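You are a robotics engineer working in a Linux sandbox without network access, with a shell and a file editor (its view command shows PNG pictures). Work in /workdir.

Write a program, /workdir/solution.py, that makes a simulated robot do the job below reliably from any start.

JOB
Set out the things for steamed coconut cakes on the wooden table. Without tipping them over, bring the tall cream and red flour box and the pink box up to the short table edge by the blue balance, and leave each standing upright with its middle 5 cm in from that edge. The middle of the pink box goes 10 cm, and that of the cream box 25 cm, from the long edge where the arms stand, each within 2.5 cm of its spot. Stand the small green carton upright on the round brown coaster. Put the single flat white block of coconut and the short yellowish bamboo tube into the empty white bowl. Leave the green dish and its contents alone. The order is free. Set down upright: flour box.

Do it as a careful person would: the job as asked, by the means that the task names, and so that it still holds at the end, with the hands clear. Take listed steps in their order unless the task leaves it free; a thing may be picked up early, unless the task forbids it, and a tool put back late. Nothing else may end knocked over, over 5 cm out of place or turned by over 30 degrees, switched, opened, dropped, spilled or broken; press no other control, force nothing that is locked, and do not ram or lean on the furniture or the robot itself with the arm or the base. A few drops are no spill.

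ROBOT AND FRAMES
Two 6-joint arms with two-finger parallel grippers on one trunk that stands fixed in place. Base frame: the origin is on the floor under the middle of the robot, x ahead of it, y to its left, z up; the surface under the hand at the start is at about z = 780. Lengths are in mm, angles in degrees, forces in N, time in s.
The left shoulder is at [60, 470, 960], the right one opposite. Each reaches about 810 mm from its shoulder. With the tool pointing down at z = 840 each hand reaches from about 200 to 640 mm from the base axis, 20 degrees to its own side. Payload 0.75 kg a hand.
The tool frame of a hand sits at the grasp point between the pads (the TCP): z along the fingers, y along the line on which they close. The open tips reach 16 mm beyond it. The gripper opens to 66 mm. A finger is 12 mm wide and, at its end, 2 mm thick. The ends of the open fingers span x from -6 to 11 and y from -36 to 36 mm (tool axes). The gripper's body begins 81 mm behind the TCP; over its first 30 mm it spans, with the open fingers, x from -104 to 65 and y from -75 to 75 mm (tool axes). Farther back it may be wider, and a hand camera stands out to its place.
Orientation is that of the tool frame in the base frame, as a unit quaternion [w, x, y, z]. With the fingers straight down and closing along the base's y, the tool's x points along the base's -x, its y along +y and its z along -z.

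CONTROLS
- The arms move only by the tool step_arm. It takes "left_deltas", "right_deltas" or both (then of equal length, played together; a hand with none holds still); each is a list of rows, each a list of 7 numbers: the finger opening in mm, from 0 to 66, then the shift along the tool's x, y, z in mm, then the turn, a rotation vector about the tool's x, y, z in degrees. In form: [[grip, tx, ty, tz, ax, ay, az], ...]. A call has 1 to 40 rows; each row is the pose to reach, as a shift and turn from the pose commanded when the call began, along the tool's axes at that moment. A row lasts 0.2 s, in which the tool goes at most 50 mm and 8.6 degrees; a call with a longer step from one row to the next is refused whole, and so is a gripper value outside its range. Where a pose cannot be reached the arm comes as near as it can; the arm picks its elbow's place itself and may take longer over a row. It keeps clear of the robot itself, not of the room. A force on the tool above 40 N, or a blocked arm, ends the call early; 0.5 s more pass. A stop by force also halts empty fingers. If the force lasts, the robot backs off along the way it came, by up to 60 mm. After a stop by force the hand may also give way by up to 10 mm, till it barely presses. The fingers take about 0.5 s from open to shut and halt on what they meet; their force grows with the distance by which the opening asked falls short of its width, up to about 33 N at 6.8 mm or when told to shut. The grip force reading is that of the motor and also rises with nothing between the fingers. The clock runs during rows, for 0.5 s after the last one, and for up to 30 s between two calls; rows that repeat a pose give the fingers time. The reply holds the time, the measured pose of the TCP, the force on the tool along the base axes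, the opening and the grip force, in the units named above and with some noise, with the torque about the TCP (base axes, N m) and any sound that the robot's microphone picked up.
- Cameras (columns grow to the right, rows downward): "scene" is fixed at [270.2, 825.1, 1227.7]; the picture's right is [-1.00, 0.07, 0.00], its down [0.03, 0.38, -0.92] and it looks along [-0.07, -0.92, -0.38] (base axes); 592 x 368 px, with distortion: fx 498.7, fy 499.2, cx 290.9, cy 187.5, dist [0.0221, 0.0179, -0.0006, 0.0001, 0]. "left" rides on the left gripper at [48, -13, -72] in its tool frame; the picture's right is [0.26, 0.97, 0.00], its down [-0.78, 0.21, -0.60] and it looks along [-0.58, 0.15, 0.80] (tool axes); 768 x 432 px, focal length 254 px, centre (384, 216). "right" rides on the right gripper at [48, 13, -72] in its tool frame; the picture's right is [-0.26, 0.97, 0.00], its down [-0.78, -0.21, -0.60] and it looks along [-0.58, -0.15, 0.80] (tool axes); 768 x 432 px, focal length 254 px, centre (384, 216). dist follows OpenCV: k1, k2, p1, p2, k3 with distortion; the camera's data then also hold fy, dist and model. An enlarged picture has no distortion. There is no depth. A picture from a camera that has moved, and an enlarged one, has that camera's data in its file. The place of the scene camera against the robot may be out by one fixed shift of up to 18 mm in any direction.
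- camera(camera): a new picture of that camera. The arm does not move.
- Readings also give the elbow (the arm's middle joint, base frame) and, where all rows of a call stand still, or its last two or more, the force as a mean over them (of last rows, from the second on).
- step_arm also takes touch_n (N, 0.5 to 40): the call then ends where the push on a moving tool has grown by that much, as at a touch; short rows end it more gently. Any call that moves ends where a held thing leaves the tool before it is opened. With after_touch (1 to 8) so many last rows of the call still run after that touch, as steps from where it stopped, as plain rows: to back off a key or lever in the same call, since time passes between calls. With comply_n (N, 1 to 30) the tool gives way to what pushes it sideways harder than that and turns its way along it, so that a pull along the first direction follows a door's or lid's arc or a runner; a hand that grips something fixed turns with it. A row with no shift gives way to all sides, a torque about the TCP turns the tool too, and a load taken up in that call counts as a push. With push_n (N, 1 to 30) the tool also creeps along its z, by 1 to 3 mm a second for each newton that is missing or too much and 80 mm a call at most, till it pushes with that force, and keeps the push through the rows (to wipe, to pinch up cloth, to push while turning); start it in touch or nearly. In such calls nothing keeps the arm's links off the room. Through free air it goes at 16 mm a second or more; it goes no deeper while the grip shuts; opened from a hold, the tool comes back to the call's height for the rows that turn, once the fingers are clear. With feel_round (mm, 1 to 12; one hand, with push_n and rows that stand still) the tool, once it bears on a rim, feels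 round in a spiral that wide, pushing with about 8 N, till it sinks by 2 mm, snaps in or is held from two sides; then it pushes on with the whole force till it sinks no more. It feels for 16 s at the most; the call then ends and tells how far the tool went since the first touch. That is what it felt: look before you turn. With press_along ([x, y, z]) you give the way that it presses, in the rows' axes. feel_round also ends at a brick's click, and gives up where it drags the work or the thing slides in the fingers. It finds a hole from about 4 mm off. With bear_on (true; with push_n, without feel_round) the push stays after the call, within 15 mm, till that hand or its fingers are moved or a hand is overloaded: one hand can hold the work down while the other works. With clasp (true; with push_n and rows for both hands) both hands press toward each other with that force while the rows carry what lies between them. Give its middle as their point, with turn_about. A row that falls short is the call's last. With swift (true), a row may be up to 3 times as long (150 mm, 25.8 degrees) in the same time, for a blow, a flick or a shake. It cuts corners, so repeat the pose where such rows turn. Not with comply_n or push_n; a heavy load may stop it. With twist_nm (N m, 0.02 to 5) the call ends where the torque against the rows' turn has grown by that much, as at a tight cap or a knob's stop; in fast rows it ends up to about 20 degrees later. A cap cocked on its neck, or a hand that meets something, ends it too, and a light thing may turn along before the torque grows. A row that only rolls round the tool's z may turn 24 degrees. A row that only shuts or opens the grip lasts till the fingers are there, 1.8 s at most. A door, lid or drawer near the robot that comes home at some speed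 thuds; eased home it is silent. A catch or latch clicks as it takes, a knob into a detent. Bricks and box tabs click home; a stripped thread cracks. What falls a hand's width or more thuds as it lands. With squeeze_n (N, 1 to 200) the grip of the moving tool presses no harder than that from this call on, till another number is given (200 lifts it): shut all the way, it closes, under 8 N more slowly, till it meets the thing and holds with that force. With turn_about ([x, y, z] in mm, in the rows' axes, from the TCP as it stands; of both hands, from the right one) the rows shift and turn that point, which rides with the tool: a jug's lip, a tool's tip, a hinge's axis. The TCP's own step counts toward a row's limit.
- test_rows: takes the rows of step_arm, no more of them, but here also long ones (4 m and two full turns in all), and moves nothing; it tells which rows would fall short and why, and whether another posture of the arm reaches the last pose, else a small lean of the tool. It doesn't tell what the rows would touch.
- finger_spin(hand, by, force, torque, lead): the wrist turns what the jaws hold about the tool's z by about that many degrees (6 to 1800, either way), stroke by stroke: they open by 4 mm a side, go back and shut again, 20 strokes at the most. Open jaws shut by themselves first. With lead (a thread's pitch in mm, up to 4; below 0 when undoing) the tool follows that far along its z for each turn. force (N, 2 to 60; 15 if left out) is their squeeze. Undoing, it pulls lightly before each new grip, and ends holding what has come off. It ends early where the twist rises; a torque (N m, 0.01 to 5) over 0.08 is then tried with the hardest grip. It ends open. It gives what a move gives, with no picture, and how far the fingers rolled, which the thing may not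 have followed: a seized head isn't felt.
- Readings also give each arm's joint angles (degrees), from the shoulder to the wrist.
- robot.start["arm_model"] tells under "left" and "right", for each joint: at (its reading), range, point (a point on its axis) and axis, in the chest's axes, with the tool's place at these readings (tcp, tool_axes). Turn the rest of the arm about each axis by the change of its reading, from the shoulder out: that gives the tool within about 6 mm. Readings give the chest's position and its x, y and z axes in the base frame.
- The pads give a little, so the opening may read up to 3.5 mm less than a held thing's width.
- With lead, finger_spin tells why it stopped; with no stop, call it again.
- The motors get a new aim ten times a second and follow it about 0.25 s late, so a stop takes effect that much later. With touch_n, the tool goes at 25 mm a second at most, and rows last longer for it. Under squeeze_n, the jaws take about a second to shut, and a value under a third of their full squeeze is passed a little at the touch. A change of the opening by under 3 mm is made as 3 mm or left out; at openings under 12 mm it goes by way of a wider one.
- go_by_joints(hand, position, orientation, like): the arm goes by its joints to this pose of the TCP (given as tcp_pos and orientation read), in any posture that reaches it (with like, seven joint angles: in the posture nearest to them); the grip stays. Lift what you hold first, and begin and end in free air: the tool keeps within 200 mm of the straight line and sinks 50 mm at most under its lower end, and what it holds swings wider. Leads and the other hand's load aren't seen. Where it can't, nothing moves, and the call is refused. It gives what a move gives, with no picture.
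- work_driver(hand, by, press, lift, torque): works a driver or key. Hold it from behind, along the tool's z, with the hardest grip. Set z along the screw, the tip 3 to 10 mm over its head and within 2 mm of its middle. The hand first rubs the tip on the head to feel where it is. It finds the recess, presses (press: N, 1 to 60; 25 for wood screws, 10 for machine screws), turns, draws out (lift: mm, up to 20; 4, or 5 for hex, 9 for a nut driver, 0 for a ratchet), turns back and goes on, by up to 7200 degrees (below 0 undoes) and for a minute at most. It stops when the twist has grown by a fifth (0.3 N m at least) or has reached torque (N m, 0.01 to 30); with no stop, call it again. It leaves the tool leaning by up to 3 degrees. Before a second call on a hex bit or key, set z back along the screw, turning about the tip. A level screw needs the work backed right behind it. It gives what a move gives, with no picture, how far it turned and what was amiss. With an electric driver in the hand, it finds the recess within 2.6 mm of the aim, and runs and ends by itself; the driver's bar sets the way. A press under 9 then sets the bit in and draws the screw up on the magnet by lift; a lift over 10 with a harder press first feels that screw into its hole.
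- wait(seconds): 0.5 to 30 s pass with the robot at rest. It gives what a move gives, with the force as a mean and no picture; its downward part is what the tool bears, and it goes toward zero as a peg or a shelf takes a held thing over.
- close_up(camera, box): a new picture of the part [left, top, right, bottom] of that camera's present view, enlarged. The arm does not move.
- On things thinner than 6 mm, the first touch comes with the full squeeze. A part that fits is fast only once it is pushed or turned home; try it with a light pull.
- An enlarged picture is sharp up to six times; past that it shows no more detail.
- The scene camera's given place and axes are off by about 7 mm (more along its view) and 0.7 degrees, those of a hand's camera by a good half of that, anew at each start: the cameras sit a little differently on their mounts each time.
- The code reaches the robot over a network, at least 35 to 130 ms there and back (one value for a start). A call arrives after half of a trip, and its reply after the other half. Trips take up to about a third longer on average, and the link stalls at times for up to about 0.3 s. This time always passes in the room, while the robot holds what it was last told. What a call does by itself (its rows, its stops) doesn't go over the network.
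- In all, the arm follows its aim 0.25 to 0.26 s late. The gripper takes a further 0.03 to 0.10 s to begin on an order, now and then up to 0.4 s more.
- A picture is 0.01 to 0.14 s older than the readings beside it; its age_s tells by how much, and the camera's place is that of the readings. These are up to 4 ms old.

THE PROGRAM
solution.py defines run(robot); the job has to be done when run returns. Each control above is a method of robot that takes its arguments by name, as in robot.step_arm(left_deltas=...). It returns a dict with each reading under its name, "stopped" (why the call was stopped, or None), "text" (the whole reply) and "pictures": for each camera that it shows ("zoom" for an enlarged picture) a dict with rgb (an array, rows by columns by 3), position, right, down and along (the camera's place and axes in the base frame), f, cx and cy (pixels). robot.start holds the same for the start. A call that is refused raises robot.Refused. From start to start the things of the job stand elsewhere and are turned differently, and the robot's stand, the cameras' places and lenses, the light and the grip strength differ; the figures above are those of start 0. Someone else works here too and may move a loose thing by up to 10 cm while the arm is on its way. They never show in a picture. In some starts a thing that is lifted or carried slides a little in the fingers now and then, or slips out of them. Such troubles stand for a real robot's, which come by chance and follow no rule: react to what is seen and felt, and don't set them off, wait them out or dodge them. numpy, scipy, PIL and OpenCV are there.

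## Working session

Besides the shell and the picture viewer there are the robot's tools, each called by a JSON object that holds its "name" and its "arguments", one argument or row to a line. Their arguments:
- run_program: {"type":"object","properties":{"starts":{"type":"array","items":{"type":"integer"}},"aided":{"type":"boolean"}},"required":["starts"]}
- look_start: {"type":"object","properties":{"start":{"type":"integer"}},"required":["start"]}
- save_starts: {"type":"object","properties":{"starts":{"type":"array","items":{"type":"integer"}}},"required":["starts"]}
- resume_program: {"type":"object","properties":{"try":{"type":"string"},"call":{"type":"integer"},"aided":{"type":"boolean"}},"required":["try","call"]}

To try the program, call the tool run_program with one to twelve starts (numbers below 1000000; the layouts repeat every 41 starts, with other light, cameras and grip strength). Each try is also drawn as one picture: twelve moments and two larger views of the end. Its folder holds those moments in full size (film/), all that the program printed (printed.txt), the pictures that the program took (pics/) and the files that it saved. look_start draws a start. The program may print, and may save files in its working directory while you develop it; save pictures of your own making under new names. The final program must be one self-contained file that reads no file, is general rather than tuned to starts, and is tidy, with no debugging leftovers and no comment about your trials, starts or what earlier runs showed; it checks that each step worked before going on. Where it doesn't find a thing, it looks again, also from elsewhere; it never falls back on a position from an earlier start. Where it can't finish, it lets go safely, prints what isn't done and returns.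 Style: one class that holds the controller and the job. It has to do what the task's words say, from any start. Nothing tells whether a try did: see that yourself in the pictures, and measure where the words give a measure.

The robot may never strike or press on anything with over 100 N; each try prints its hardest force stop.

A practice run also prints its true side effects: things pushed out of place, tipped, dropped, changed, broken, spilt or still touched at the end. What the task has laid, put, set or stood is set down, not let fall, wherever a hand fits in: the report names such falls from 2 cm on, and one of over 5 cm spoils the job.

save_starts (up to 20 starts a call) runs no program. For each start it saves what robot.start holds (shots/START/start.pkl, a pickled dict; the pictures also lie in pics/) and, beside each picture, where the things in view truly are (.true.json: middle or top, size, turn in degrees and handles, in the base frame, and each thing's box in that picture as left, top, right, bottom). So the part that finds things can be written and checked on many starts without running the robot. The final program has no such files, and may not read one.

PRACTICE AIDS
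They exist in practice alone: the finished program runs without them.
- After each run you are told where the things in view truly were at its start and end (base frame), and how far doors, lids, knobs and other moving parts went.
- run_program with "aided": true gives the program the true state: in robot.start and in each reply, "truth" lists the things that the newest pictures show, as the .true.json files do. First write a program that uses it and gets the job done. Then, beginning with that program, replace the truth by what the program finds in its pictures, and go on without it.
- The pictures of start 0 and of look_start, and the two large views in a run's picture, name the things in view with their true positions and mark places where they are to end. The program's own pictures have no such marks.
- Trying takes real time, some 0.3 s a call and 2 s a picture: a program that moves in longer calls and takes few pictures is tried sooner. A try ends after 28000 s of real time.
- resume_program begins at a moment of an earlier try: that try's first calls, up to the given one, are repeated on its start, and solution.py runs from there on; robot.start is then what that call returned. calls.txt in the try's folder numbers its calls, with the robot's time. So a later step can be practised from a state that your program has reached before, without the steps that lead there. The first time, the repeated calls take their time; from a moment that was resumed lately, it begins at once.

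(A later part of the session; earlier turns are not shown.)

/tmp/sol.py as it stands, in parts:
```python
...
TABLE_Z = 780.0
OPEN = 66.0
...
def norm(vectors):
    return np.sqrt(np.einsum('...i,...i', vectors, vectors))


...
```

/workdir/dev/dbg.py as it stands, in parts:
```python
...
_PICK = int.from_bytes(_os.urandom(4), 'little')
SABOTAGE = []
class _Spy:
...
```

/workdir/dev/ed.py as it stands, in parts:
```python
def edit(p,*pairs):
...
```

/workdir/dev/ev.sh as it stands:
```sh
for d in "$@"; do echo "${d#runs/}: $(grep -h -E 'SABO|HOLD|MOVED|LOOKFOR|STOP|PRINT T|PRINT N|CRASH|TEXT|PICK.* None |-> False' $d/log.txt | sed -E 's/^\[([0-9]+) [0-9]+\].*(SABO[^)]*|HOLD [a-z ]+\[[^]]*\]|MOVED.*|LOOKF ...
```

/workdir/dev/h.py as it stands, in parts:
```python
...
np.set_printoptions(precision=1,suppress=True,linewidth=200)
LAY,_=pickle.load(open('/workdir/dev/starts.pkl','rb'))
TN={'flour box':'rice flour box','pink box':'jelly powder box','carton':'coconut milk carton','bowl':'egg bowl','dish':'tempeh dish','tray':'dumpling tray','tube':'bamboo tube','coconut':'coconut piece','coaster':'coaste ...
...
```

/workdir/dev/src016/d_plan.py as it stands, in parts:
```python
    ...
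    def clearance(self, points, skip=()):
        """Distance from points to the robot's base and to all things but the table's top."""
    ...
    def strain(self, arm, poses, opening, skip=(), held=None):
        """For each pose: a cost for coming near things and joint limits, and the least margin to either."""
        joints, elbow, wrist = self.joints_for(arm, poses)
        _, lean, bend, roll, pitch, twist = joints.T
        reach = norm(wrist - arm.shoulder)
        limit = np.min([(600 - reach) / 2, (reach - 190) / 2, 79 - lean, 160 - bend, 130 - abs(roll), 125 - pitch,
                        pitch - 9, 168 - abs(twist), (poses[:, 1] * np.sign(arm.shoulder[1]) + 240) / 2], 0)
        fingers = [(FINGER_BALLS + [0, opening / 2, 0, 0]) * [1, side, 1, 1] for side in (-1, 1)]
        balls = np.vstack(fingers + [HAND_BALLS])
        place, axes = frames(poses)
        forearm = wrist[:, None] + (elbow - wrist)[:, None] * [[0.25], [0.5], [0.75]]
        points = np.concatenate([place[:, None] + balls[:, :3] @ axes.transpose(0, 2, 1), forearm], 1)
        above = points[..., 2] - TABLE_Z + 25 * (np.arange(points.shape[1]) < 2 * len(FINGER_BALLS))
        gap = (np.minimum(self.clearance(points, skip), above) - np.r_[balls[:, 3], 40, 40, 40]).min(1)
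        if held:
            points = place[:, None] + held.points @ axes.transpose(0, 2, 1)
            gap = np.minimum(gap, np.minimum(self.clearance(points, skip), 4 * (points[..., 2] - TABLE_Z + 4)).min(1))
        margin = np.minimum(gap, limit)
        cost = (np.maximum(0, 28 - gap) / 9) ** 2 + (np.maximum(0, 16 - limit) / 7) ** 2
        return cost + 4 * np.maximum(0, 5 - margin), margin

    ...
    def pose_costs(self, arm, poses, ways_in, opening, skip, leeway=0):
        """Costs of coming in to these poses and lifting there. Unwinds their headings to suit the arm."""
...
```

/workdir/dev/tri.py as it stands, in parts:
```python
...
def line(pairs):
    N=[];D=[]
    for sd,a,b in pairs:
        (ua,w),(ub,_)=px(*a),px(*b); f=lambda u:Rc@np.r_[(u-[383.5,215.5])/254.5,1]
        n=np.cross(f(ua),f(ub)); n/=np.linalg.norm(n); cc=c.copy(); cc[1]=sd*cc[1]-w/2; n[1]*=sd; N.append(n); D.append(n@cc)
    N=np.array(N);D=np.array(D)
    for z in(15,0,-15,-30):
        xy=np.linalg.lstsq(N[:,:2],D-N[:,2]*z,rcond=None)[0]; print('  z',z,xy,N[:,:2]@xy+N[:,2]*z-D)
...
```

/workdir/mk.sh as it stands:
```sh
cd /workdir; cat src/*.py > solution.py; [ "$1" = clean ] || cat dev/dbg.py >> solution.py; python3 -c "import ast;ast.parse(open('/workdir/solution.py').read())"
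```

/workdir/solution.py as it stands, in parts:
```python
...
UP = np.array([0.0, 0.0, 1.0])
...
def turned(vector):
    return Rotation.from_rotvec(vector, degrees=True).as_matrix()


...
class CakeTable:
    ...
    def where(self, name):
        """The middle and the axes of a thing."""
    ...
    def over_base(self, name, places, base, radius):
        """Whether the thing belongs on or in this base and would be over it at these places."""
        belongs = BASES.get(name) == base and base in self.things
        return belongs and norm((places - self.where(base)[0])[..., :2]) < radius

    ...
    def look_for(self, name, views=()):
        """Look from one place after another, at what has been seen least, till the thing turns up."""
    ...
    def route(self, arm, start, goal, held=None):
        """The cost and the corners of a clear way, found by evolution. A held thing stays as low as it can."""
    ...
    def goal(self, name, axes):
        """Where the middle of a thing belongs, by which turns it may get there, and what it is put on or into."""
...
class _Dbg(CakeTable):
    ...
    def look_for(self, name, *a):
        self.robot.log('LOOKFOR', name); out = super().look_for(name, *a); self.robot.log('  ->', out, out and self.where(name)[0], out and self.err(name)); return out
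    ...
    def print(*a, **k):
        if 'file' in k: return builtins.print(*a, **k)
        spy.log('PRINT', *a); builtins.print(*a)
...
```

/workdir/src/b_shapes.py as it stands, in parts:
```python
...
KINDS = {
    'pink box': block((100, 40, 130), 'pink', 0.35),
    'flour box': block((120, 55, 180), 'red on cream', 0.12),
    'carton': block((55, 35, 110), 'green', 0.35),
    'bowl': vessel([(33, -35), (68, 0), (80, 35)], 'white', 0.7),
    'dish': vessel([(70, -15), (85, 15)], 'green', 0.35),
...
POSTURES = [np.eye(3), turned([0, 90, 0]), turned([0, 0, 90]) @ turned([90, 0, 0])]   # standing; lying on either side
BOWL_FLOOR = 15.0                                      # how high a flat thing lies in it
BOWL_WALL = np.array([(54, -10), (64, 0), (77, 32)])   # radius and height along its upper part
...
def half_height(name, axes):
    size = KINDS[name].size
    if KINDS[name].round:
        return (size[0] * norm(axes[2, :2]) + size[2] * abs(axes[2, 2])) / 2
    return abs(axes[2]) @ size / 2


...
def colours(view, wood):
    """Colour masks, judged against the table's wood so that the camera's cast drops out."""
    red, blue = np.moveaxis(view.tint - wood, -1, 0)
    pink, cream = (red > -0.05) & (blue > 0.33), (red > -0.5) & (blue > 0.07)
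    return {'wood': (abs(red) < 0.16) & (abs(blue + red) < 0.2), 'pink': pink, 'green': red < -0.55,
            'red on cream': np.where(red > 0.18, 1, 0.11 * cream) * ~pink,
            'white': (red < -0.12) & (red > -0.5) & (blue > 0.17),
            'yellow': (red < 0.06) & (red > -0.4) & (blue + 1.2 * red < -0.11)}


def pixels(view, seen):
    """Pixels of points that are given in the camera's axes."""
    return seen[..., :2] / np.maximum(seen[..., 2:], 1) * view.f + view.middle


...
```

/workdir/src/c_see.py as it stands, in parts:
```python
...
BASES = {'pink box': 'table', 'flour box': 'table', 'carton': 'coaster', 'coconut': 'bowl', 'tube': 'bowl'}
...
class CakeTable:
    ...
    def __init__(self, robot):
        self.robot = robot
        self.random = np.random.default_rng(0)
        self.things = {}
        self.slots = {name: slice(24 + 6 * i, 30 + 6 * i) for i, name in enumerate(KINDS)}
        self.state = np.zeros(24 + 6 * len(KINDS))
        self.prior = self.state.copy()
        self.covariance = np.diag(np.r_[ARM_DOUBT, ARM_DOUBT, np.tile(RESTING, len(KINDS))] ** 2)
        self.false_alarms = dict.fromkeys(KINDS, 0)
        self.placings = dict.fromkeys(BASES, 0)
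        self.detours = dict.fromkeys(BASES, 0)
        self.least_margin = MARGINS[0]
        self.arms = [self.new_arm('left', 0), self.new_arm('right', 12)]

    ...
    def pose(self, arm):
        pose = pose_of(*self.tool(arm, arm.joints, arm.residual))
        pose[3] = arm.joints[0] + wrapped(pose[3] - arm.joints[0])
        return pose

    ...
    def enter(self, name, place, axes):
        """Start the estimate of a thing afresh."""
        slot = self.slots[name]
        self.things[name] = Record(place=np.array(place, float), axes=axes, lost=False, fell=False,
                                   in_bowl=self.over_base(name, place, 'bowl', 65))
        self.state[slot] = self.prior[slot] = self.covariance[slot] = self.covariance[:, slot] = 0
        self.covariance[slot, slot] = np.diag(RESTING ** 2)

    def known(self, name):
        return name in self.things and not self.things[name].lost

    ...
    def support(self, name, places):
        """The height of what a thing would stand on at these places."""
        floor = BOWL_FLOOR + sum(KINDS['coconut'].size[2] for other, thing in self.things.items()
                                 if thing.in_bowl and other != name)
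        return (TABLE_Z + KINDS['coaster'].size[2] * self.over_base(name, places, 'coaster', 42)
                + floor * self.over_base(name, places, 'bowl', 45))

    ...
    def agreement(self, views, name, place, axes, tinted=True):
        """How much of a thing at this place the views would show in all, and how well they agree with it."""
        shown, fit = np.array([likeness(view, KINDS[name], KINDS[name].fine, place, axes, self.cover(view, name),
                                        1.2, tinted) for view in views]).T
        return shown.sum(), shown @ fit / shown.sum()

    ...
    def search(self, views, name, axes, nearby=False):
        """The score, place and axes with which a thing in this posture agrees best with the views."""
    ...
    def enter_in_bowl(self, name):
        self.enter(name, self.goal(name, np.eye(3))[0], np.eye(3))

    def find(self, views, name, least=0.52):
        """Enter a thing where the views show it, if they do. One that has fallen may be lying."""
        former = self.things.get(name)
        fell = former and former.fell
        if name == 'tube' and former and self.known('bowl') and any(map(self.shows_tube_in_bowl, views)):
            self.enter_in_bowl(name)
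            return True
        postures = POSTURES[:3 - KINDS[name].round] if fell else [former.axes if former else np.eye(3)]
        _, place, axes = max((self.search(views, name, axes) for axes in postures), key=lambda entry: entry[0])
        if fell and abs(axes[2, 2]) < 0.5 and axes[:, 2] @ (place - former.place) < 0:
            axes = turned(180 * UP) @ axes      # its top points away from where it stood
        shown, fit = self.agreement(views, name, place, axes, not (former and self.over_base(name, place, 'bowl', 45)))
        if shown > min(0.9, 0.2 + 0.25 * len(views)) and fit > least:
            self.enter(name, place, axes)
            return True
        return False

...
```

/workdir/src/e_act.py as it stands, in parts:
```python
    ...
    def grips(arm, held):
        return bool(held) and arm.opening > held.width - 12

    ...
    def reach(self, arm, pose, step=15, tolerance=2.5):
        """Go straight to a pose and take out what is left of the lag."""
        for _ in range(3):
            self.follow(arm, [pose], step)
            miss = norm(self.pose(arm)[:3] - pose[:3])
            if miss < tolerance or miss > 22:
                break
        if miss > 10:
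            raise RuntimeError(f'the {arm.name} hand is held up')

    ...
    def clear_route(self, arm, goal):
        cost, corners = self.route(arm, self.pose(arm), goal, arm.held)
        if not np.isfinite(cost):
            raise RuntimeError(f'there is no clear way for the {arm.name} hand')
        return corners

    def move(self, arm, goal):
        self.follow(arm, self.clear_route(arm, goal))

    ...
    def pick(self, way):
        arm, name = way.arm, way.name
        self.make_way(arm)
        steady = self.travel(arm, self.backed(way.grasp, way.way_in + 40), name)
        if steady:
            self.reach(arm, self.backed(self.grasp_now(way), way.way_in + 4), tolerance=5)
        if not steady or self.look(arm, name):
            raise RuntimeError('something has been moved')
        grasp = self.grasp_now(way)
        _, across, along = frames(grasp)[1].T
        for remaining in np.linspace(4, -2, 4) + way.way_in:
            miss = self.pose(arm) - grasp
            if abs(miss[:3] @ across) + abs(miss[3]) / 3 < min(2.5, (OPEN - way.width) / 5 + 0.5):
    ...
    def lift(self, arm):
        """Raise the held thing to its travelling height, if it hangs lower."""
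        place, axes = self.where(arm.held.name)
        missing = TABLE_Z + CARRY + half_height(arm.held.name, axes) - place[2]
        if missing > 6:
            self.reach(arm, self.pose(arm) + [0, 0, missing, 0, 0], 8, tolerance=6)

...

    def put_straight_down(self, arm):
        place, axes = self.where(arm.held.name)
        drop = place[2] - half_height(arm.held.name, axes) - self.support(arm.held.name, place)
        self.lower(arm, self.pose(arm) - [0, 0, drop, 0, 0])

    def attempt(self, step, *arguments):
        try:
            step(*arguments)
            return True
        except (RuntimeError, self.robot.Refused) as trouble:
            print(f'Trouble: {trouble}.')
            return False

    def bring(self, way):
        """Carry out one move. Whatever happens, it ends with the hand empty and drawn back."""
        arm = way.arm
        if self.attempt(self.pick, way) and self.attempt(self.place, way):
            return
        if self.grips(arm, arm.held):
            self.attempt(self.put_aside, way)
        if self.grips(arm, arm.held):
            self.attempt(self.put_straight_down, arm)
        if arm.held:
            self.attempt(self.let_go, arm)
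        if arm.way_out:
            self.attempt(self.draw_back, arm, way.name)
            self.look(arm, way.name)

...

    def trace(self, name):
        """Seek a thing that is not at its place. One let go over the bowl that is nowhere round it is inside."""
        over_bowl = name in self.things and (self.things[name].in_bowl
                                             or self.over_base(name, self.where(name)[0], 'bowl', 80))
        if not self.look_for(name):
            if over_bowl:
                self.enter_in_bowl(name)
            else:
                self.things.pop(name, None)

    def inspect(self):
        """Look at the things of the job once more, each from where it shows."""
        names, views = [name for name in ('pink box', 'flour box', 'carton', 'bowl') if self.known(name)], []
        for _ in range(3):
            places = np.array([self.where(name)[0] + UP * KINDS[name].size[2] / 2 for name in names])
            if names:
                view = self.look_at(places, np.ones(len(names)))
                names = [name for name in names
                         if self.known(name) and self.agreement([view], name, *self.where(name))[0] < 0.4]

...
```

```bash
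cd /workdir && grep -n "fell\|POSTURES\|\.colour\b" src/*.py dev/*.py
```

```text
src/b_shapes.py:70:POSTURES = [np.eye(3), turned([0, 90, 0]), turned([0, 0, 90]) @ turned([90, 0, 0])]   # standing; lying on either side
src/b_shapes.py:221:    if tinted and kind.colour:
src/b_shapes.py:222:        mask, weight = view.colours[kind.colour], line.weight * line.rim
src/b_shapes.py:225:        if kind.colour == 'wood':
src/b_shapes.py:241:    hits = view.colours[kind.colour][row, column] * shown
src/c_see.py:102:        self.things[name] = Record(place=np.array(place, float), axes=axes, lost=False, fell=False,
src/c_see.py:150:        maps, inside = [view.own], name in self.things and (self.things[name].in_bowl or self.things[name].fell)
src/c_see.py:229:            if kind.colour not in (None, 'wood'):
src/c_see.py:253:        fell = former and former.fell
src/c_see.py:257:        postures = POSTURES[:3 - KINDS[name].round] if fell else [former.axes if former else np.eye(3)]
src/c_see.py:259:        if fell and abs(axes[2, 2]) < 0.5 and axes[:, 2] @ (place - former.place) < 0:
src/e_act.py:187:            self.things[held.name].lost = self.things[held.name].fell = True
dev/t_yellow.py:12:            st='held' if any(a.held and a.held.name=='tube' for a in self.arms) else 'in' if self.things['tube'].in_bowl or self.things['tube'].fell else 'out'
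```

```bash
cd /workdir && cat > /tmp/e9.py <<'EOF'
import sys; sys.path.insert(0,'/workdir/dev'); from ed import edit
edit('src/b_shapes.py',
(("POSTURES = [","BOWL_FLOOR ="),"""STANDING, ON_END, ON_SIDE, FLIPPED = np.eye(3), turned([0, 90, 0]), turned([69.282] * 3), turned([180, 0, 0])
POSTURES = {'tube': [STANDING, ON_END], 'coconut': [STANDING, FLIPPED, ON_END, ON_SIDE],   # how things may land
            **dict.fromkeys(('pink box', 'flour box', 'carton'), [STANDING, ON_END, ON_SIDE])}
"""),
("turned([69.282] * 3), turned([180, 0, 0])","np.eye(3)[[2, 0, 1]], turned([180, 0, 0])"),
("""            'white': (red < -0.12) & (red > -0.5) & (blue > 0.17),
""","""            'white': (red < -0.12) & (red > -0.5) & (blue > 0.17), 'husk': (abs(red) < 0.11) & (blue > 0.1),
"""),
("def pixels(view, seen):",'''def colour_mask(view, kind, axes):
    """Where a picture has the colour of a thing in this posture. The coconut's underside is brown."""
    return view.colours['husk' if kind is KINDS['coconut'] and axes[2, 2] < -0.5 else kind.colour]


def pixels(view, seen):'''),
("view.colours[kind.colour], line.weight","colour_mask(view, kind, axes), line.weight"),
("hits = view.colours[kind.colour][row, column]","hits = colour_mask(view, kind, axes)[row, column]"))
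edit('src/c_see.py',
("        self.things = {}\n","        self.things = {}\n        self.fallen = set()\n"),
("""        self.things[name] = Record(place=np.array(place, float), axes=axes, lost=False, fell=False,
""","""        self.fallen.discard(name)
        self.things[name] = Record(place=np.array(place, float), axes=axes, lost=False,
"""),
("name in self.things and (self.things[name].in_bowl or self.things[name].fell)","name in self.fallen or name in self.things and self.things[name].in_bowl"),
(("        former = self.things.get(name)\n","        shown, fit = self.agreement(views, name, place, axes, not"),
"""        former, fallen = self.things.get(name), name in self.fallen
        if name == 'tube' and (former or fallen) and self.known('bowl') and any(map(self.shows_tube_in_bowl, views)):
            self.enter_in_bowl(name)
            return True
        postures = POSTURES[name] if fallen else [former.axes if former else STANDING]
        _, place, axes = max((self.search(views, name, axes) for axes in postures), key=lambda entry: entry[0])
        if fallen and former and abs(axes[2, 2]) < 0.5 and axes[:, 2] @ (place - former.place) < 0:
            axes = turned(180 * UP) @ axes      # its top points away from where it stood
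"""),
("self.enter(name, self.goal(name, np.eye(3))[0], np.eye(3))","self.enter(name, self.goal(name, STANDING)[0], STANDING)"))
edit('src/e_act.py',
("            self.things[held.name].lost = self.things[held.name].fell = True\n","            self.things[held.name].lost = True\n            self.fallen.add(held.name)\n"),
(("        cost, corners = self.route(arm, self.pose(arm), goal, arm.held)","    def move("),
"""        for _ in range(3):
            cost, corners = self.route(arm, self.pose(arm), goal, arm.held)
            if np.isfinite(cost):
                return corners
        raise RuntimeError(f'there is no clear way for the {arm.name} hand')

"""),
("""            else:
                self.things.pop(name, None)
""","""            else:
                self.things.pop(name, None)
                self.fallen |= {name} & POSTURES.keys()
"""))
EOF
python3 /tmp/e9.py && awk 'length>120 {print FILENAME":"FNR": "length": "$0}' src/*.py; python3 - <<'EOF'
import numpy as np
from scipy.spatial.transform import Rotation as R
t=lambda v:R.from_rotvec(v,degrees=True).as_matrix()
print((t([0,0,90])@t([90,0,0])).round(2)); print(np.eye(3)[[2,0,1]])
EOF
sh mk.sh && sed -i "s/^SABOTAGE = \[\]/SABOTAGE = [('coconut', 125), ('coconut', 100), ('coconut', 88), ('coconut', 78), ('coconut', 66)]/" solution.py && grep -n "^SABOTAGE" solution.py
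```

```text
[[ 0. -0.  1.]
 [ 1.  0. -0.]
 [ 0.  1.  0.]]
[[0. 0. 1.]
 [1. 0. 0.]
 [0. 1. 0.]]
1388:SABOTAGE = [('coconut', 125), ('coconut', 100), ('coconut', 88), ('coconut', 78), ('coconut', 66)]
```

```bash
cd /workdir && python3 - <<'EOF'
import sys; sys.path.insert(0,'/workdir/dev'); from ed import edit
edit('src/e_act.py',
(("    def trace(self, name):","    def inspect("),'''    def trace(self, name):
        """Seek a thing round its place, then all over the table. One let go over the bowl and not found is inside."""
        former = self.things.get(name)
        over_bowl = former and (former.in_bowl or self.over_base(name, self.where(name)[0], 'bowl', 80))
        if self.look_for(name) or not former:
            return
        if over_bowl:
            self.enter_in_bowl(name)
        else:
            del self.things[name]
            self.fallen |= {name} & POSTURES.keys()
            self.look_for(name)

'''))
EOF
sh mk.sh && sed -i "s/^SABOTAGE = \[\]/SABOTAGE = [('coconut', 125), ('coconut', 100), ('coconut', 88), ('coconut', 78), ('coconut', 66)]/" solution.py && grep -n "^SABOTAGE" solution.py; cat > dev/fin.py <<'EOF'
import sys,glob,os
print([os.path.basename(f) for f in glob.glob(sys.argv[1]+'/*') if not f.endswith('jpg')])
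EOF
python3 dev/fin.py runs/017_start7; cat runs/017_start7/printed.txt; head -3 runs/017_start7/calls.txt
```

```text
1390:SABOTAGE = [('coconut', 125), ('coconut', 100), ('coconut', 88), ('coconut', 78), ('coconut', 66)]
['log.txt', 'film', 'calls.txt', 'solution.py', 'tape.pkl', 'start.pkl', 'printed.txt', 'pics', 'film.png']
Trouble: the coconut has slipped out.
Trouble: something has been moved.
Not in place: coconut.
1 3.0 s step_arm
2 5.7 s step_arm
3 8.3 s step_arm
```

{"name": "run_program", "arguments": {
  "starts": [7,24,3,12,14,22,28,30],
  "aided": true
}}

```text
start 7: the program ran to its end; ended at 325 s after 257 calls; force stops 0; side effects: none; picture: runs/018_start7/film.png
truly, at the start (base frame, mm): jelly powder box middle [317.0, -278.0, 845.0], turned 0.0 degrees; wooden table top [625.0, 400.0, 780.0], turned 0.0 degrees; rice flour box middle [499.0, -197.0, 870.0], turned 0.0 degrees; coconut milk carton middle [536.0, -46.0, 835.0], turned 173.0 degrees; coaster middle [339.0, -118.0, 783.0], turned 30.0 degrees; coconut piece middle [292.0, 262.0, 788.0], turned 104.0 degrees; egg bowl middle [440.0, 107.0, 816.0], turned 0.0 degrees; bamboo tube middle [307.0, 136.0, 815.0], turned -93.0 degrees; dumpling middle [390.0, 377.0, 799.0], turned 0.0 degrees; dumpling middle [323.0, 403.0, 801.0], turned -13.0 degrees
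truly, at the end (base frame, mm): jelly powder box middle [300.0, -297.0, 845.0], turned 0.0 degrees; wooden table top [625.0, 400.0, 780.0], turned 0.0 degrees; rice flour box middle [449.0, -299.0, 870.0], turned 0.0 degrees; coconut milk carton middle [339.0, -119.0, 841.0], turned -159.0 degrees; coaster middle [339.0, -118.0, 783.0], turned 30.0 degrees; coconut piece middle [440.0, 107.0, 803.0], turned -86.0 degrees; egg bowl middle [440.0, 107.0, 816.0], turned 0.0 degrees; bamboo tube middle [441.0, 106.0, 846.0], turned -100.0 degrees; dumpling middle [390.0, 377.0, 799.0], turned 0.0 degrees; dumpling tray middle [370.0, 437.0, 796.0], turned 0.0 degrees; balance weight plate middle [510.0, -500.0, 861.0], turned to 0.0 degrees (shut 0.0, open 12.0)
truly, parts that move: balance weight plate turns from 0 (shut) to 12 (open) degrees: 0 at the start, 0 to 0 on the way, 0 at the end; balance beam turns from 0 (shut) to 7 (open) degrees: -0 at the start, -0 to -0 on the way, -0 at the end; balance goods pan turns from 0 (shut) to 12 (open) degrees: 0 at the start, 0 to 0 on the way, 0 at the end
Trouble: the coconut has slipped out.
All is set out.

start 24: the program ran to its end; ended at 322 s after 275 calls; force stops 0; side effects: none; picture: runs/018_start24/film.png
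truly, at the start (base frame, mm): jelly powder box middle [296.0, -246.0, 845.0], turned 0.0 degrees; rice flour box middle [491.0, -256.0, 870.0], turned 0.0 degrees; coconut milk carton middle [555.0, -77.0, 835.0], turned 8.0 degrees; coaster middle [394.0, -145.0, 783.0], turned 55.0 degrees; coconut piece middle [235.0, 178.0, 788.0], turned -112.0 degrees; egg bowl middle [440.0, 65.0, 816.0], turned 0.0 degrees; bamboo tube middle [237.0, -48.0, 815.0], turned -124.0 degrees; balance weight plate middle [510.0, -500.0, 861.0], turned to 0.0 degrees (shut 0.0, open 12.0); dumpling middle [390.0, 335.0, 799.0], turned 0.0 degrees; dumpling middle [323.0, 361.0, 801.0], turned -13.0 degrees; tempeh slice middle [610.0, 149.0, 791.0], turned 0.0 degrees; tempeh slice middle [610.0, 185.0, 791.0], turned 0.0 degrees; tempeh dish middle [610.0, 185.0, 795.0], turned 0.0 degrees
truly, at the end (base frame, mm): jelly powder box middle [301.0, -298.0, 845.0], turned 0.0 degrees; rice flour box middle [447.0, -295.0, 870.0], turned 0.0 degrees; coconut milk carton middle [392.0, -145.0, 841.0], turned 9.0 degrees; coaster middle [394.0, -145.0, 783.0], turned 55.0 degrees; coconut piece middle [441.0, 65.0, 803.0], turned -103.0 degrees; egg bowl middle [440.0, 65.0, 816.0], turned 0.0 degrees; bamboo tube middle [438.0, 63.0, 846.0], turned -115.0 degrees; dumpling tray middle [370.0, 395.0, 796.0], turned 0.0 degrees; balance weight plate middle [510.0, -500.0, 861.0], turned to 0.0 degrees (shut 0.0, open 12.0)
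truly, parts that move: balance weight plate turns from 0 (shut) to 12 (open) degrees: 0 at the start, 0 to 0 on the way, 0 at the end; balance beam turns from 0 (shut) to 7 (open) degrees: -0 at the start, -0 to -0 on the way, -0 at the end; balance goods pan turns from 0 (shut) to 12 (open) degrees: 0 at the start, 0 to 0 on the way, 0 at the end
Trouble: the coconut has slipped out.
Trouble: something has been moved.
All is set out.

start 3: the program ran to its end; ended at 314 s after 255 calls; force stops 0; side effects: none; picture: runs/018_start3/film.png
truly, at the start (base frame, mm): jelly powder box middle [380.0, -328.0, 845.0], turned 0.0 degrees; rice flour box middle [537.0, -164.0, 870.0], turned 0.0 degrees; coconut milk carton middle [631.0, -87.0, 835.0], turned 174.0 degrees; coaster middle [326.0, -126.0, 783.0], turned 85.0 degrees; coconut piece middle [284.0, 225.0, 788.0], turned 61.0 degrees; egg bowl middle [465.0, 70.0, 816.0], turned 90.0 degrees; bamboo tube middle [281.0, 130.0, 815.0], turned 14.0 degrees; balance weight plate middle [560.0, -500.0, 861.0], turned to 0.0 degrees (shut 0.0, open 12.0); balance beam middle [670.0, -500.0, 832.0], turned to -0.0 degrees (shut 0.0, open 7.0); market balance middle [670.0, -500.0, 802.0], turned 0.0 degrees; dumpling middle [440.0, 352.0, 799.0], turned 0.0 degrees; dumpling middle [373.0, 378.0, 801.0], turned -13.0 degrees; balance goods pan middle [780.0, -500.0, 885.0], turned to 0.0 degrees (shut 0.0, open 12.0); tempeh slice middle [660.0, 166.0, 791.0], turned 0.0 degrees; tempeh slice middle [660.0, 202.0, 791.0], turned 0.0 degrees; tempeh dish middle [660.0, 202.0, 795.0], turned 0.0 degrees
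truly, at the end (base frame, mm): jelly powder box middle [346.0, -299.0, 845.0], turned 0.0 degrees; rice flour box middle [494.0, -298.0, 870.0], turned 1.0 degrees; coconut milk carton middle [325.0, -127.0, 841.0], turned -156.0 degrees; coaster middle [326.0, -126.0, 783.0], turned 84.0 degrees; coconut piece middle [465.0, 69.0, 803.0], turned 36.0 degrees; egg bowl middle [465.0, 70.0, 816.0], turned 90.0 degrees; bamboo tube middle [465.0, 69.0, 846.0], turned 0.0 degrees; dumpling middle [373.0, 378.0, 801.0], turned -13.0 degrees; dumpling middle [440.0, 352.0, 799.0], turned 0.0 degrees; dumpling tray middle [420.0, 412.0, 796.0], turned 0.0 degrees; balance weight plate middle [560.0, -500.0, 861.0], turned to 0.0 degrees (shut 0.0, open 12.0)
truly, parts that move: balance weight plate turns from 0 (shut) to 12 (open) degrees: 0 at the start, 0 to 0 on the way, 0 at the end; balance beam turns from 0 (shut) to 7 (open) degrees: -0 at the start, -0 to -0 on the way, -0 at the end; balance goods pan turns from 0 (shut) to 12 (open) degrees: 0 at the start, 0 to 0 on the way, 0 at the end
Trouble: the coconut has slipped out.
All is set out.

start 12: the program ran to its end; ended at 328 s after 258 calls; force stops 0; side effects: none; picture: runs/018_start12/film.png
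truly, at the start (base frame, mm): jelly powder box middle [408.0, -273.0, 845.0], turned 0.0 degrees; wooden table top [625.0, 350.0, 780.0], turned 0.0 degrees; rice flour box middle [538.0, -366.0, 870.0], turned 0.0 degrees; coconut milk carton middle [565.0, -228.0, 835.0], turned 38.0 degrees; coaster middle [236.0, -231.0, 783.0], turned -97.0 degrees; coconut piece middle [331.0, 169.0, 788.0], turned 32.0 degrees; egg bowl middle [440.0, -10.0, 816.0], turned 0.0 degrees; bamboo tube middle [245.0, 89.0, 815.0], turned 33.0 degrees; dumpling middle [390.0, 260.0, 799.0], turned 0.0 degrees; dumpling middle [323.0, 286.0, 801.0], turned -13.0 degrees; tempeh slice middle [610.0, 74.0, 791.0], turned 0.0 degrees; dumpling tray middle [370.0, 320.0, 796.0], turned 0.0 degrees; tempeh slice middle [610.0, 110.0, 791.0], turned 0.0 degrees; tempeh dish middle [610.0, 110.0, 795.0], turned 0.0 degrees; dumpling middle [428.0, 320.0, 801.0], turned -22.0 degrees; tempeh slice middle [610.0, 146.0, 791.0], turned 0.0 degrees
truly, at the end (base frame, mm): jelly powder box middle [301.0, -350.0, 845.0], turned 0.0 degrees; rice flour box middle [451.0, -350.0, 870.0], turned -1.0 degrees; coconut milk carton middle [235.0, -231.0, 841.0], turned 83.0 degrees; coaster middle [236.0, -231.0, 783.0], turned -97.0 degrees; coconut piece middle [441.0, -13.0, 803.0], turned 13.0 degrees; egg bowl middle [440.0, -10.0, 816.0], turned 0.0 degrees; bamboo tube middle [441.0, -9.0, 846.0], turned 43.0 degrees; dumpling middle [323.0, 286.0, 801.0], turned -13.0 degrees; dumpling tray middle [370.0, 320.0, 796.0], turned 0.0 degrees; dumpling middle [390.0, 260.0, 799.0], turned 0.0 degrees; balance weight plate middle [510.0, -550.0, 861.0], turned to 0.0 degrees (shut 0.0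, open 12.0)
truly, parts that move: balance weight plate turns from 0 (shut) to 12 (open) degrees: 0 at the start, 0 to 0 on the way, 0 at the end; balance beam turns from 0 (shut) to 7 (open) degrees: -0 at the start, -0 to -0 on the way, -0 at the end; balance goods pan turns from 0 (shut) to 12 (open) degrees: 0 at the start, 0 to 0 on the way, 0 at the end
Trouble: the coconut has slipped out.
All is set out.

start 14: the program ran to its end; ended at 312 s after 250 calls; force stops 0; side effects: none; picture: runs/018_start14/film.png
truly, at the start (base frame, mm): jelly powder box middle [376.0, -349.0, 845.0], turned 0.0 degrees; wooden table top [675.0, 300.0, 780.0], turned 0.0 degrees; rice flour box middle [524.0, -291.0, 870.0], turned 0.0 degrees; coconut milk carton middle [570.0, -135.0, 835.0], turned -45.0 degrees; coaster middle [433.0, -143.0, 783.0], turned 156.0 degrees; coconut piece middle [480.0, 140.0, 788.0], turned -79.0 degrees; egg bowl middle [490.0, 14.0, 816.0], turned 0.0 degrees; bamboo tube middle [317.0, 124.0, 815.0], turned 107.0 degrees; dumpling middle [440.0, 284.0, 799.0], turned 0.0 degrees; dumpling middle [373.0, 310.0, 801.0], turned -13.0 degrees; dumpling tray middle [420.0, 344.0, 796.0], turned 0.0 degrees; dumpling middle [374.0, 378.0, 801.0], turned 85.0 degrees; tempeh slice middle [660.0, 98.0, 791.0], turned 0.0 degrees
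truly, at the end (base frame, mm): jelly powder box middle [352.0, -399.0, 845.0], turned 0.0 degrees; wooden table top [675.0, 300.0, 780.0], turned 0.0 degrees; rice flour box middle [499.0, -391.0, 870.0], turned 0.0 degrees; coconut milk carton middle [432.0, -143.0, 841.0], turned -44.0 degrees; coaster middle [433.0, -143.0, 783.0], turned 156.0 degrees; coconut piece middle [490.0, 12.0, 803.0], turned 124.0 degrees; egg bowl middle [490.0, 14.0, 816.0], turned 0.0 degrees; bamboo tube middle [490.0, 12.0, 846.0], turned 110.0 degrees; dumpling middle [374.0, 378.0, 801.0], turned 85.0 degrees; dumpling middle [373.0, 310.0, 801.0], turned -13.0 degrees; dumpling tray middle [420.0, 344.0, 796.0], turned 0.0 degrees; dumpling middle [437.0, 394.0, 799.0], turned -28.0 degrees; dumpling middle [440.0, 284.0, 799.0], turned 0.0 degrees; dumpling middle [478.0, 344.0, 801.0], turned -22.0 degrees
truly, parts that move: balance weight plate turns from 0 (shut) to 12 (open) degrees: 0 at the start, 0 to 0 on the way, 0 at the end; balance beam turns from 0 (shut) to 7 (open) degrees: -0 at the start, -0 to -0 on the way, -0 at the end; balance goods pan turns from 0 (shut) to 12 (open) degrees: 0 at the start, 0 to 0 on the way, 0 at the end
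Trouble: the coconut has slipped out.
All is set out.

start 22: the program ran to its end; ended at 299 s after 234 calls; force stops 0; side effects: none; picture: runs/018_start22/film.png
truly, at the start (base frame, mm): jelly powder box middle [487.0, -181.0, 845.0], turned 0.0 degrees; rice flour box middle [562.0, -100.0, 870.0], turned 0.0 degrees; coconut milk carton middle [545.0, -29.0, 835.0], turned -150.0 degrees; coaster middle [312.0, -73.0, 783.0], turned 178.0 degrees; coconut piece middle [332.0, 244.0, 788.0], turned 55.0 degrees; egg bowl middle [490.0, 132.0, 816.0], turned 0.0 degrees; bamboo tube middle [402.0, 4.0, 815.0], turned -24.0 degrees; dumpling middle [440.0, 402.0, 799.0], turned 0.0 degrees; tempeh slice middle [660.0, 216.0, 791.0], turned 0.0 degrees; dumpling middle [373.0, 428.0, 801.0], turned -13.0 degrees; tempeh slice middle [660.0, 252.0, 791.0], turned 0.0 degrees; tempeh dish middle [660.0, 252.0, 795.0], turned 0.0 degrees
truly, at the end (base frame, mm): jelly powder box middle [351.0, -349.0, 845.0], turned 0.0 degrees; rice flour box middle [502.0, -349.0, 870.0], turned 0.0 degrees; coconut milk carton middle [311.0, -73.0, 841.0], turned -150.0 degrees; coaster middle [312.0, -73.0, 783.0], turned 178.0 degrees; coconut piece middle [484.0, 123.0, 803.0], turned -20.0 degrees; egg bowl middle [490.0, 132.0, 816.0], turned 0.0 degrees; bamboo tube middle [490.0, 129.0, 846.0], turned -17.0 degrees
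truly, parts that move: balance weight plate turns from 0 (shut) to 12 (open) degrees: 0 at the start, 0 to 0 on the way, 0 at the end; balance beam turns from 0 (shut) to 7 (open) degrees: -0 at the start, -0 to -0 on the way, -0 at the end; balance goods pan turns from 0 (shut) to 12 (open) degrees: 0 at the start, 0 to 0 on the way, 0 at the end
Trouble: the coconut has slipped out.
All is set out.

start 28: the program ran to its end; ended at 316 s after 261 calls; force stops 0; side effects: none; picture: runs/018_start28/film.png
truly, at the start (base frame, mm): jelly powder box middle [379.0, -260.0, 845.0], turned 0.0 degrees; rice flour box middle [525.0, -284.0, 870.0], turned 0.0 degrees; coconut milk carton middle [542.0, 32.0, 835.0], turned -170.0 degrees; coaster middle [253.0, -40.0, 783.0], turned 65.0 degrees; coconut piece middle [401.0, 302.0, 788.0], turned 100.0 degrees; egg bowl middle [384.0, 173.0, 816.0], turned 92.0 degrees; bamboo tube middle [242.0, 96.0, 815.0], turned 21.0 degrees; tempeh slice middle [610.0, 244.0, 791.0], turned 0.0 degrees; tempeh slice middle [610.0, 280.0, 791.0], turned 0.0 degrees; tempeh dish middle [610.0, 280.0, 795.0], turned 0.0 degrees; dumpling middle [390.0, 430.0, 799.0], turned 0.0 degrees; tempeh slice middle [610.0, 316.0, 791.0], turned 0.0 degrees; dumpling middle [323.0, 456.0, 801.0], turned -13.0 degrees
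truly, at the end (base frame, mm): jelly powder box middle [301.0, -346.0, 845.0], turned -1.0 degrees; wooden table top [625.0, 350.0, 780.0], turned 0.0 degrees; rice flour box middle [451.0, -350.0, 870.0], turned 0.0 degrees; coconut milk carton middle [252.0, -40.0, 841.0], turned 145.0 degrees; coaster middle [253.0, -40.0, 783.0], turned 65.0 degrees; coconut piece middle [386.0, 171.0, 803.0], turned 107.0 degrees; egg bowl middle [384.0, 173.0, 816.0], turned 92.0 degrees; bamboo tube middle [384.0, 173.0, 846.0], turned 16.0 degrees; dumpling tray middle [370.0, 490.0, 796.0], turned 0.0 degrees; balance weight plate middle [510.0, -550.0, 861.0], turned to 0.0 degrees (shut 0.0, open 12.0)
truly, parts that move: balance weight plate turns from 0 (shut) to 12 (open) degrees: 0 at the start, 0 to 0 on the way, 0 at the end; balance beam turns from 0 (shut) to 7 (open) degrees: -0 at the start, -0 to -0 on the way, -0 at the end; balance goods pan turns from 0 (shut) to 12 (open) degrees: 0 at the start, 0 to 0 on the way, 0 at the end
Trouble: the coconut has slipped out.
All is set out.

start 30: the program ran to its end; ended at 302 s after 251 calls; force stops 0; side effects: none; picture: runs/018_start30/film.png
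truly, at the start (base frame, mm): jelly powder box middle [278.0, -225.0, 845.0], turned 0.0 degrees; rice flour box middle [547.0, -239.0, 870.0], turned 0.0 degrees; coconut milk carton middle [557.0, -155.0, 835.0], turned 130.0 degrees; coaster middle [251.0, -82.0, 783.0], turned 94.0 degrees; coconut piece middle [285.0, 213.0, 788.0], turned 164.0 degrees; egg bowl middle [422.0, 48.0, 816.0], turned -2.0 degrees; bamboo tube middle [299.0, 47.0, 815.0], turned 16.0 degrees; dumpling middle [390.0, 300.0, 799.0], turned 0.0 degrees; dumpling middle [323.0, 326.0, 801.0], turned -13.0 degrees; tempeh slice middle [610.0, 114.0, 791.0], turned 0.0 degrees; tempeh slice middle [610.0, 150.0, 791.0], turned 0.0 degrees; tempeh dish middle [610.0, 150.0, 795.0], turned 0.0 degrees; dumpling tray middle [370.0, 360.0, 796.0], turned 0.0 degrees; dumpling middle [428.0, 360.0, 801.0], turned -22.0 degrees; tempeh slice middle [610.0, 186.0, 791.0], turned 0.0 degrees; dumpling middle [324.0, 394.0, 801.0], turned 85.0 degrees
truly, at the end (base frame, mm): jelly powder box middle [301.0, -349.0, 845.0], turned 0.0 degrees; wooden table top [625.0, 350.0, 780.0], turned 0.0 degrees; rice flour box middle [452.0, -352.0, 870.0], turned 0.0 degrees; coconut milk carton middle [250.0, -82.0, 841.0], turned 130.0 degrees; coaster middle [251.0, -82.0, 783.0], turned 94.0 degrees; coconut piece middle [421.0, 48.0, 803.0], turned 157.0 degrees; egg bowl middle [422.0, 48.0, 816.0], turned -1.0 degrees; bamboo tube middle [423.0, 47.0, 846.0], turned 15.0 degrees; dumpling middle [323.0, 326.0, 801.0], turned -13.0 degrees; dumpling middle [390.0, 300.0, 799.0], turned 0.0 degrees; dumpling tray middle [370.0, 360.0, 796.0], turned 0.0 degrees; dumpling middle [428.0,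 360.0, 801.0], turned -22.0 degrees; balance weight plate middle [510.0, -550.0, 861.0], turned to 0.0 degrees (shut 0.0, open 12.0)
truly, parts that move: balance weight plate turns from 0 (shut) to 12 (open) degrees: 0 at the start, 0 to 0 on the way, 0 at the end; balance beam turns from 0 (shut) to 7 (open) degrees: -0 at the start, -0 to -0 on the way, -0 at the end; balance goods pan turns from 0 (shut) to 12 (open) degrees: 0 at the start, 0 to 0 on the way, 0 at the end
Trouble: the coconut has slipped out.
All is set out.
```

```bash
cd /workdir && sh dev/ev.sh runs/018_*; grep -h -A1 -E "LOOKFOR coconut" runs/018_*/log.txt | grep -c look; grep -E "\-> (True|False)" runs/018_*/log.txt | cut -c1-140; sed -n '/PICK flour/,/PICK cart/p' runs/018_start14/log.txt | cut -c1-220
```

```text
018_start12: 81 HOLD flour box [-1. -0. -1.];161 SABOTAGE ('coconut', 125;163 PRINT Trouble: the coconut has slipped out.;167 LOOKFOR coconut;228 HOLD tube [-2.1 -0. -0.6]; 0.88 0.97 
018_start14: 77 HOLD flour box [-1.1 -0.1 24. ];77 MOVED ['flour box'];114 HOLD carton [ 0.3 -0. 6.1];157 SABOTAGE ('coconut', 100;159 PRINT Trouble: the coconut has slipped out.;163 LOOKFOR coconut; 0.87 0.96 
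018_start22: 44 HOLD pink box [-1.1 0. -0.6];81 HOLD flour box [-0.5 -0. -2. ];175 SABOTAGE ('coconut', 66;177 PRINT Trouble: the coconut has slipped out.;181 LOOKFOR coconut; 0.96 
018_start24: 73 HOLD flour box [-1.4 -0. 16. ];73 MOVED ['flour box'];79 HOLD flour box [-2.2 -0.2 28.5];79 MOVED ['flour box'];166 SABOTAGE ('coconut', 78;168 PRINT Trouble: the coconut has slipped out.;172 LOOKFOR coconut;184 MOVED ['coconut'];184 PRINT Trouble: something has been moved.;184 LOOKFOR coconut;243 HOLD tube [-3.9 0. 1.4]; 0.92 0.93 
018_start28: 41 HOLD pink box [-0.9 -1.5 -0.8];113 HOLD carton [-0.1 0. -2.6];161 SABOTAGE ('coconut', 100;163 PRINT Trouble: the coconut has slipped out.;167 LOOKFOR coconut; 0.91 0.94 
018_start3: 107 HOLD carton [ 0.3 -0. -3.3];162 SABOTAGE ('coconut', 78;164 PRINT Trouble: the coconut has slipped out.;168 MOVED ['tube'];168 LOOKFOR coconut; 0.91 0.97 
018_start30: 81 HOLD flour box [6. 1.5 3.2];161 SABOTAGE ('coconut', 125;162 TEXT heard: thud;163 PRINT Trouble: the coconut has slipped out.;167 LOOKFOR coconut; 0.85 0.96 
018_start7: 157 SABOTAGE ('coconut', 100;159 PRINT Trouble: the coconut has slipped out.;163 LOOKFOR coconut; 0.94 0.97 
9
runs/018_start12/log.txt:[170 211]   -> True [364.3  96.1 788. ] err[-1.7  4.1  0. ]/-0
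runs/018_start14/log.txt:[166 203]   -> True [476.2 163.5 788. ] err[-1.8 -0.5  0. ]/-5 TILT180
runs/018_start22/log.txt:[185 233]   -> True [486.4 121.8 803. ] err[ 2.4 -1.2  0. ]/-2 TILT180
runs/018_start24/log.txt:[175 203]   -> True [285.3  88.  788. ] err[ 2.3 -0.   0. ]/0 TILT180
runs/018_start24/log.txt:[187 220]   -> True [326.7  37.3 788. ] err[ 2.7 -0.7  0. ]/-1 TILT180
runs/018_start28/log.txt:[171 208]   -> True [340.1 290.4 788. ] err[ 1.1 -1.6  0. ]/-2
runs/018_start3/log.txt:[171 208]   -> True [327.5 161.7 788. ] err[0.5 6.7 0. ]/-0
runs/018_start30/log.txt:[170 203]   -> True [356.7 147.7 788. ] err[ 1.7 -3.3  0. ]/1
runs/018_start7/log.txt:[167 213]   -> True [360.4 250.9 788. ] err[-2.6  0.9  0. ]/-0 TILT180
[59 79] PICK flour box right [ 521.9 -292.5  932.3    0.1    0. ] -> [ 497.3 -401.3  932.1   -0.     0. ] table w55.0 c5
[62 82]   look r [ 422.7 -346.9 1002.1    0.3    8.2] res [ 0.8  0.5  0.7  0.1 -0.1 -0.1] | flour box err[-1.6 -1.3  0.2]/0  | flou0.8:0.93 
[65 85]   look r [ 524.3 -290.7 1028.2   -0.3   -0.1] res [ 0.8  1.   1.  -0.   0.  -0.2] | flour box err[-2.5 -1.1  0.2]/-0  | flou0.9:0.94 
[68 87]   look r [ 521.3 -291.2  987.9    0.    -0.2] res [ 0.7  0.1  0.6 -0.   0.1 -0.2] | flour box err[-2.5 -1.3  0.1]/-0  | flou0.9:0.95 
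[71 92]   grip 0 -> 53.9 15.0 [ 520.9 -292.8  933.7   -0.8    0.1]
[74 94]   look r [ 520.1 -294.1  953.    -0.5   -0.2] res [ 0.6 -0.1  0.8 -0.  -0.1  0. ] | None  | held err[-2.7 -1.3  0.5]/-0 w53.9 |  
[77 98]   HOLD flour box [-1.1 -0.1 24. ] [-0.  -1.5  0. ]
[77 98]   look r [ 507.  -354.1  957.5   -0.3    0.3] res [ 0.5 -0.1  0.4  0.1 -0.  -0.1] | table  | held err[-0.  -6.7 -2.1]/1 TILT4 w54.2 |  MOVED ['flour box']
[80 101]   look r [ 508.8 -354.6  983.2   -0.4   -0.2] res [ 0.5  0.1  0.8  0.1 -0.  -0.1] | None  | held err[-0.  -6.9 -1.3]/1 TILT4 w54.2 |  
[83 103]   look r [ 499.5 -400.2  979.6    0.3   -1.2] res [ 0.5 -0.1  0.1  0.1  0.  -0.1] | table  | held err[ 0.2 -6.9 -1.9]/0 TILT4 w54.2 |  
[93 112]   lowered [ 0.4  3.3 -4.   0.2  0.5] [2.4, 2.8, 10.1]
[94 113]   grip 66.0 -> 66.1 0.2 [ 498.1 -401.4  951.9    0.1   -1.1]
[96 116]   grip 66.0 -> 66.1 0.1 [ 500.4 -406.9 1044.4   -0.8   -1.2]
[98 118]   look r [ 500.2 -406.4 1046.4   -0.8   -1. ] res [ 0.1  0.3  1.5  0.2 -0.  -0.1] | flour box err[-2.  -1.3 -0.1]/-0  | flou0.9:0.97 
[98 118] PICK carton right [ 566.2 -137.3  864.6   46.2   15. ] -> [ 427.9 -145.4  870.8   46.2   15. ] coaster w55.0 c6
```

```bash
cd /workdir && cat > /tmp/e10.py <<'EOF'
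import sys; sys.path.insert(0,'/workdir/dev'); from ed import edit
edit('src/c_see.py',
("        self.detours = dict.fromkeys(BASES, 0)\n","        self.detours = dict.fromkeys(BASES, 0)\n        self.regrips = dict.fromkeys(BASES, 0)\n"))
edit('src/d_plan.py',
("""            gap = np.minimum(gap, np.minimum(self.clearance(points, skip), 4 * (points[..., 2] - TABLE_Z + 4)).min(1))
""","""            inward = (points.mean(1) - self.where('table')[0])[:, :2].min(1)
            gap = np.min([gap, self.clearance(points, skip).min(1), 4 * (points[..., 2].min(1) - TABLE_Z + 4),
                          2 * inward - 15], 0)
"""))
edit('src/e_act.py',
("""        arm, name = way.arm, way.name
        for _ in range(10):
            self.lift(arm)
""","""        arm, name, first = way.arm, way.name, way.arm.held
        for _ in range(10):
            if norm(arm.held.place - first.place) > 12 and self.regrips[name] < 3 and self.free_below(way):
                self.regrips[name] += 1
                raise RuntimeError(f'the {name} has slid in the fingers')
            self.lift(arm)
"""),
(("    def put_straight_down(self, arm):","    def attempt("),'''    def straight_down(self, arm):
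        """The pose that sets the held thing on what is below it."""
        place, axes = self.where(arm.held.name)
        drop = place[2] - half_height(arm.held.name, axes) - self.support(arm.held.name, place)
        return self.pose(arm) - [0, 0, drop, 0, 0]

    def free_below(self, way):
        """Whether the held thing can be set down, and taken again, where it hangs now."""
        arm, put, skip = way.arm, self.straight_down(way.arm)[None], (way.name,)
        return (self.strain(arm, put, way.width, skip, arm.held)[1][0] > 5
                and np.isfinite(self.pose_costs(arm, put, way.way_in, OPEN, skip)[0]))

'''),
("""        if self.grips(arm, arm.held):
            self.attempt(self.put_aside, way)
        if self.grips(arm, arm.held):
            self.attempt(self.put_straight_down, arm)
""","""        if self.grips(arm, arm.held) and not self.free_below(way):
            self.attempt(self.put_aside, way)
        if self.grips(arm, arm.held):
            self.attempt(self.lower, arm, self.straight_down(arm))
"""))
EOF
python3 /tmp/e10.py && awk 'length>120 {print FILENAME":"FNR": "length": "$0}' src/*.py; sh mk.sh; (time python3 dev/t_plan.py) > /tmp/plan2.txt 2>&1; grep -E "Trouble|Not|\[|\*|Error" /tmp/plan2.txt; grep -c sim /tmp/plan2.txt; grep -oE " h[0-9]+" /tmp/plan2.txt | sort | uniq -c | sort -k2 -V | tail -4
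```

```text
34 26s sim148 L59  | pink r t10 c1 | flou r t0 c4 h38 | coco l t15 c17 | tube l t10 c6 | flou* r t0 c6 h35 | cart r t40 c26 wide h44 | flou r t0 c6 
41
      1  h53
      1  h54
      1  h56
      1  h67
```

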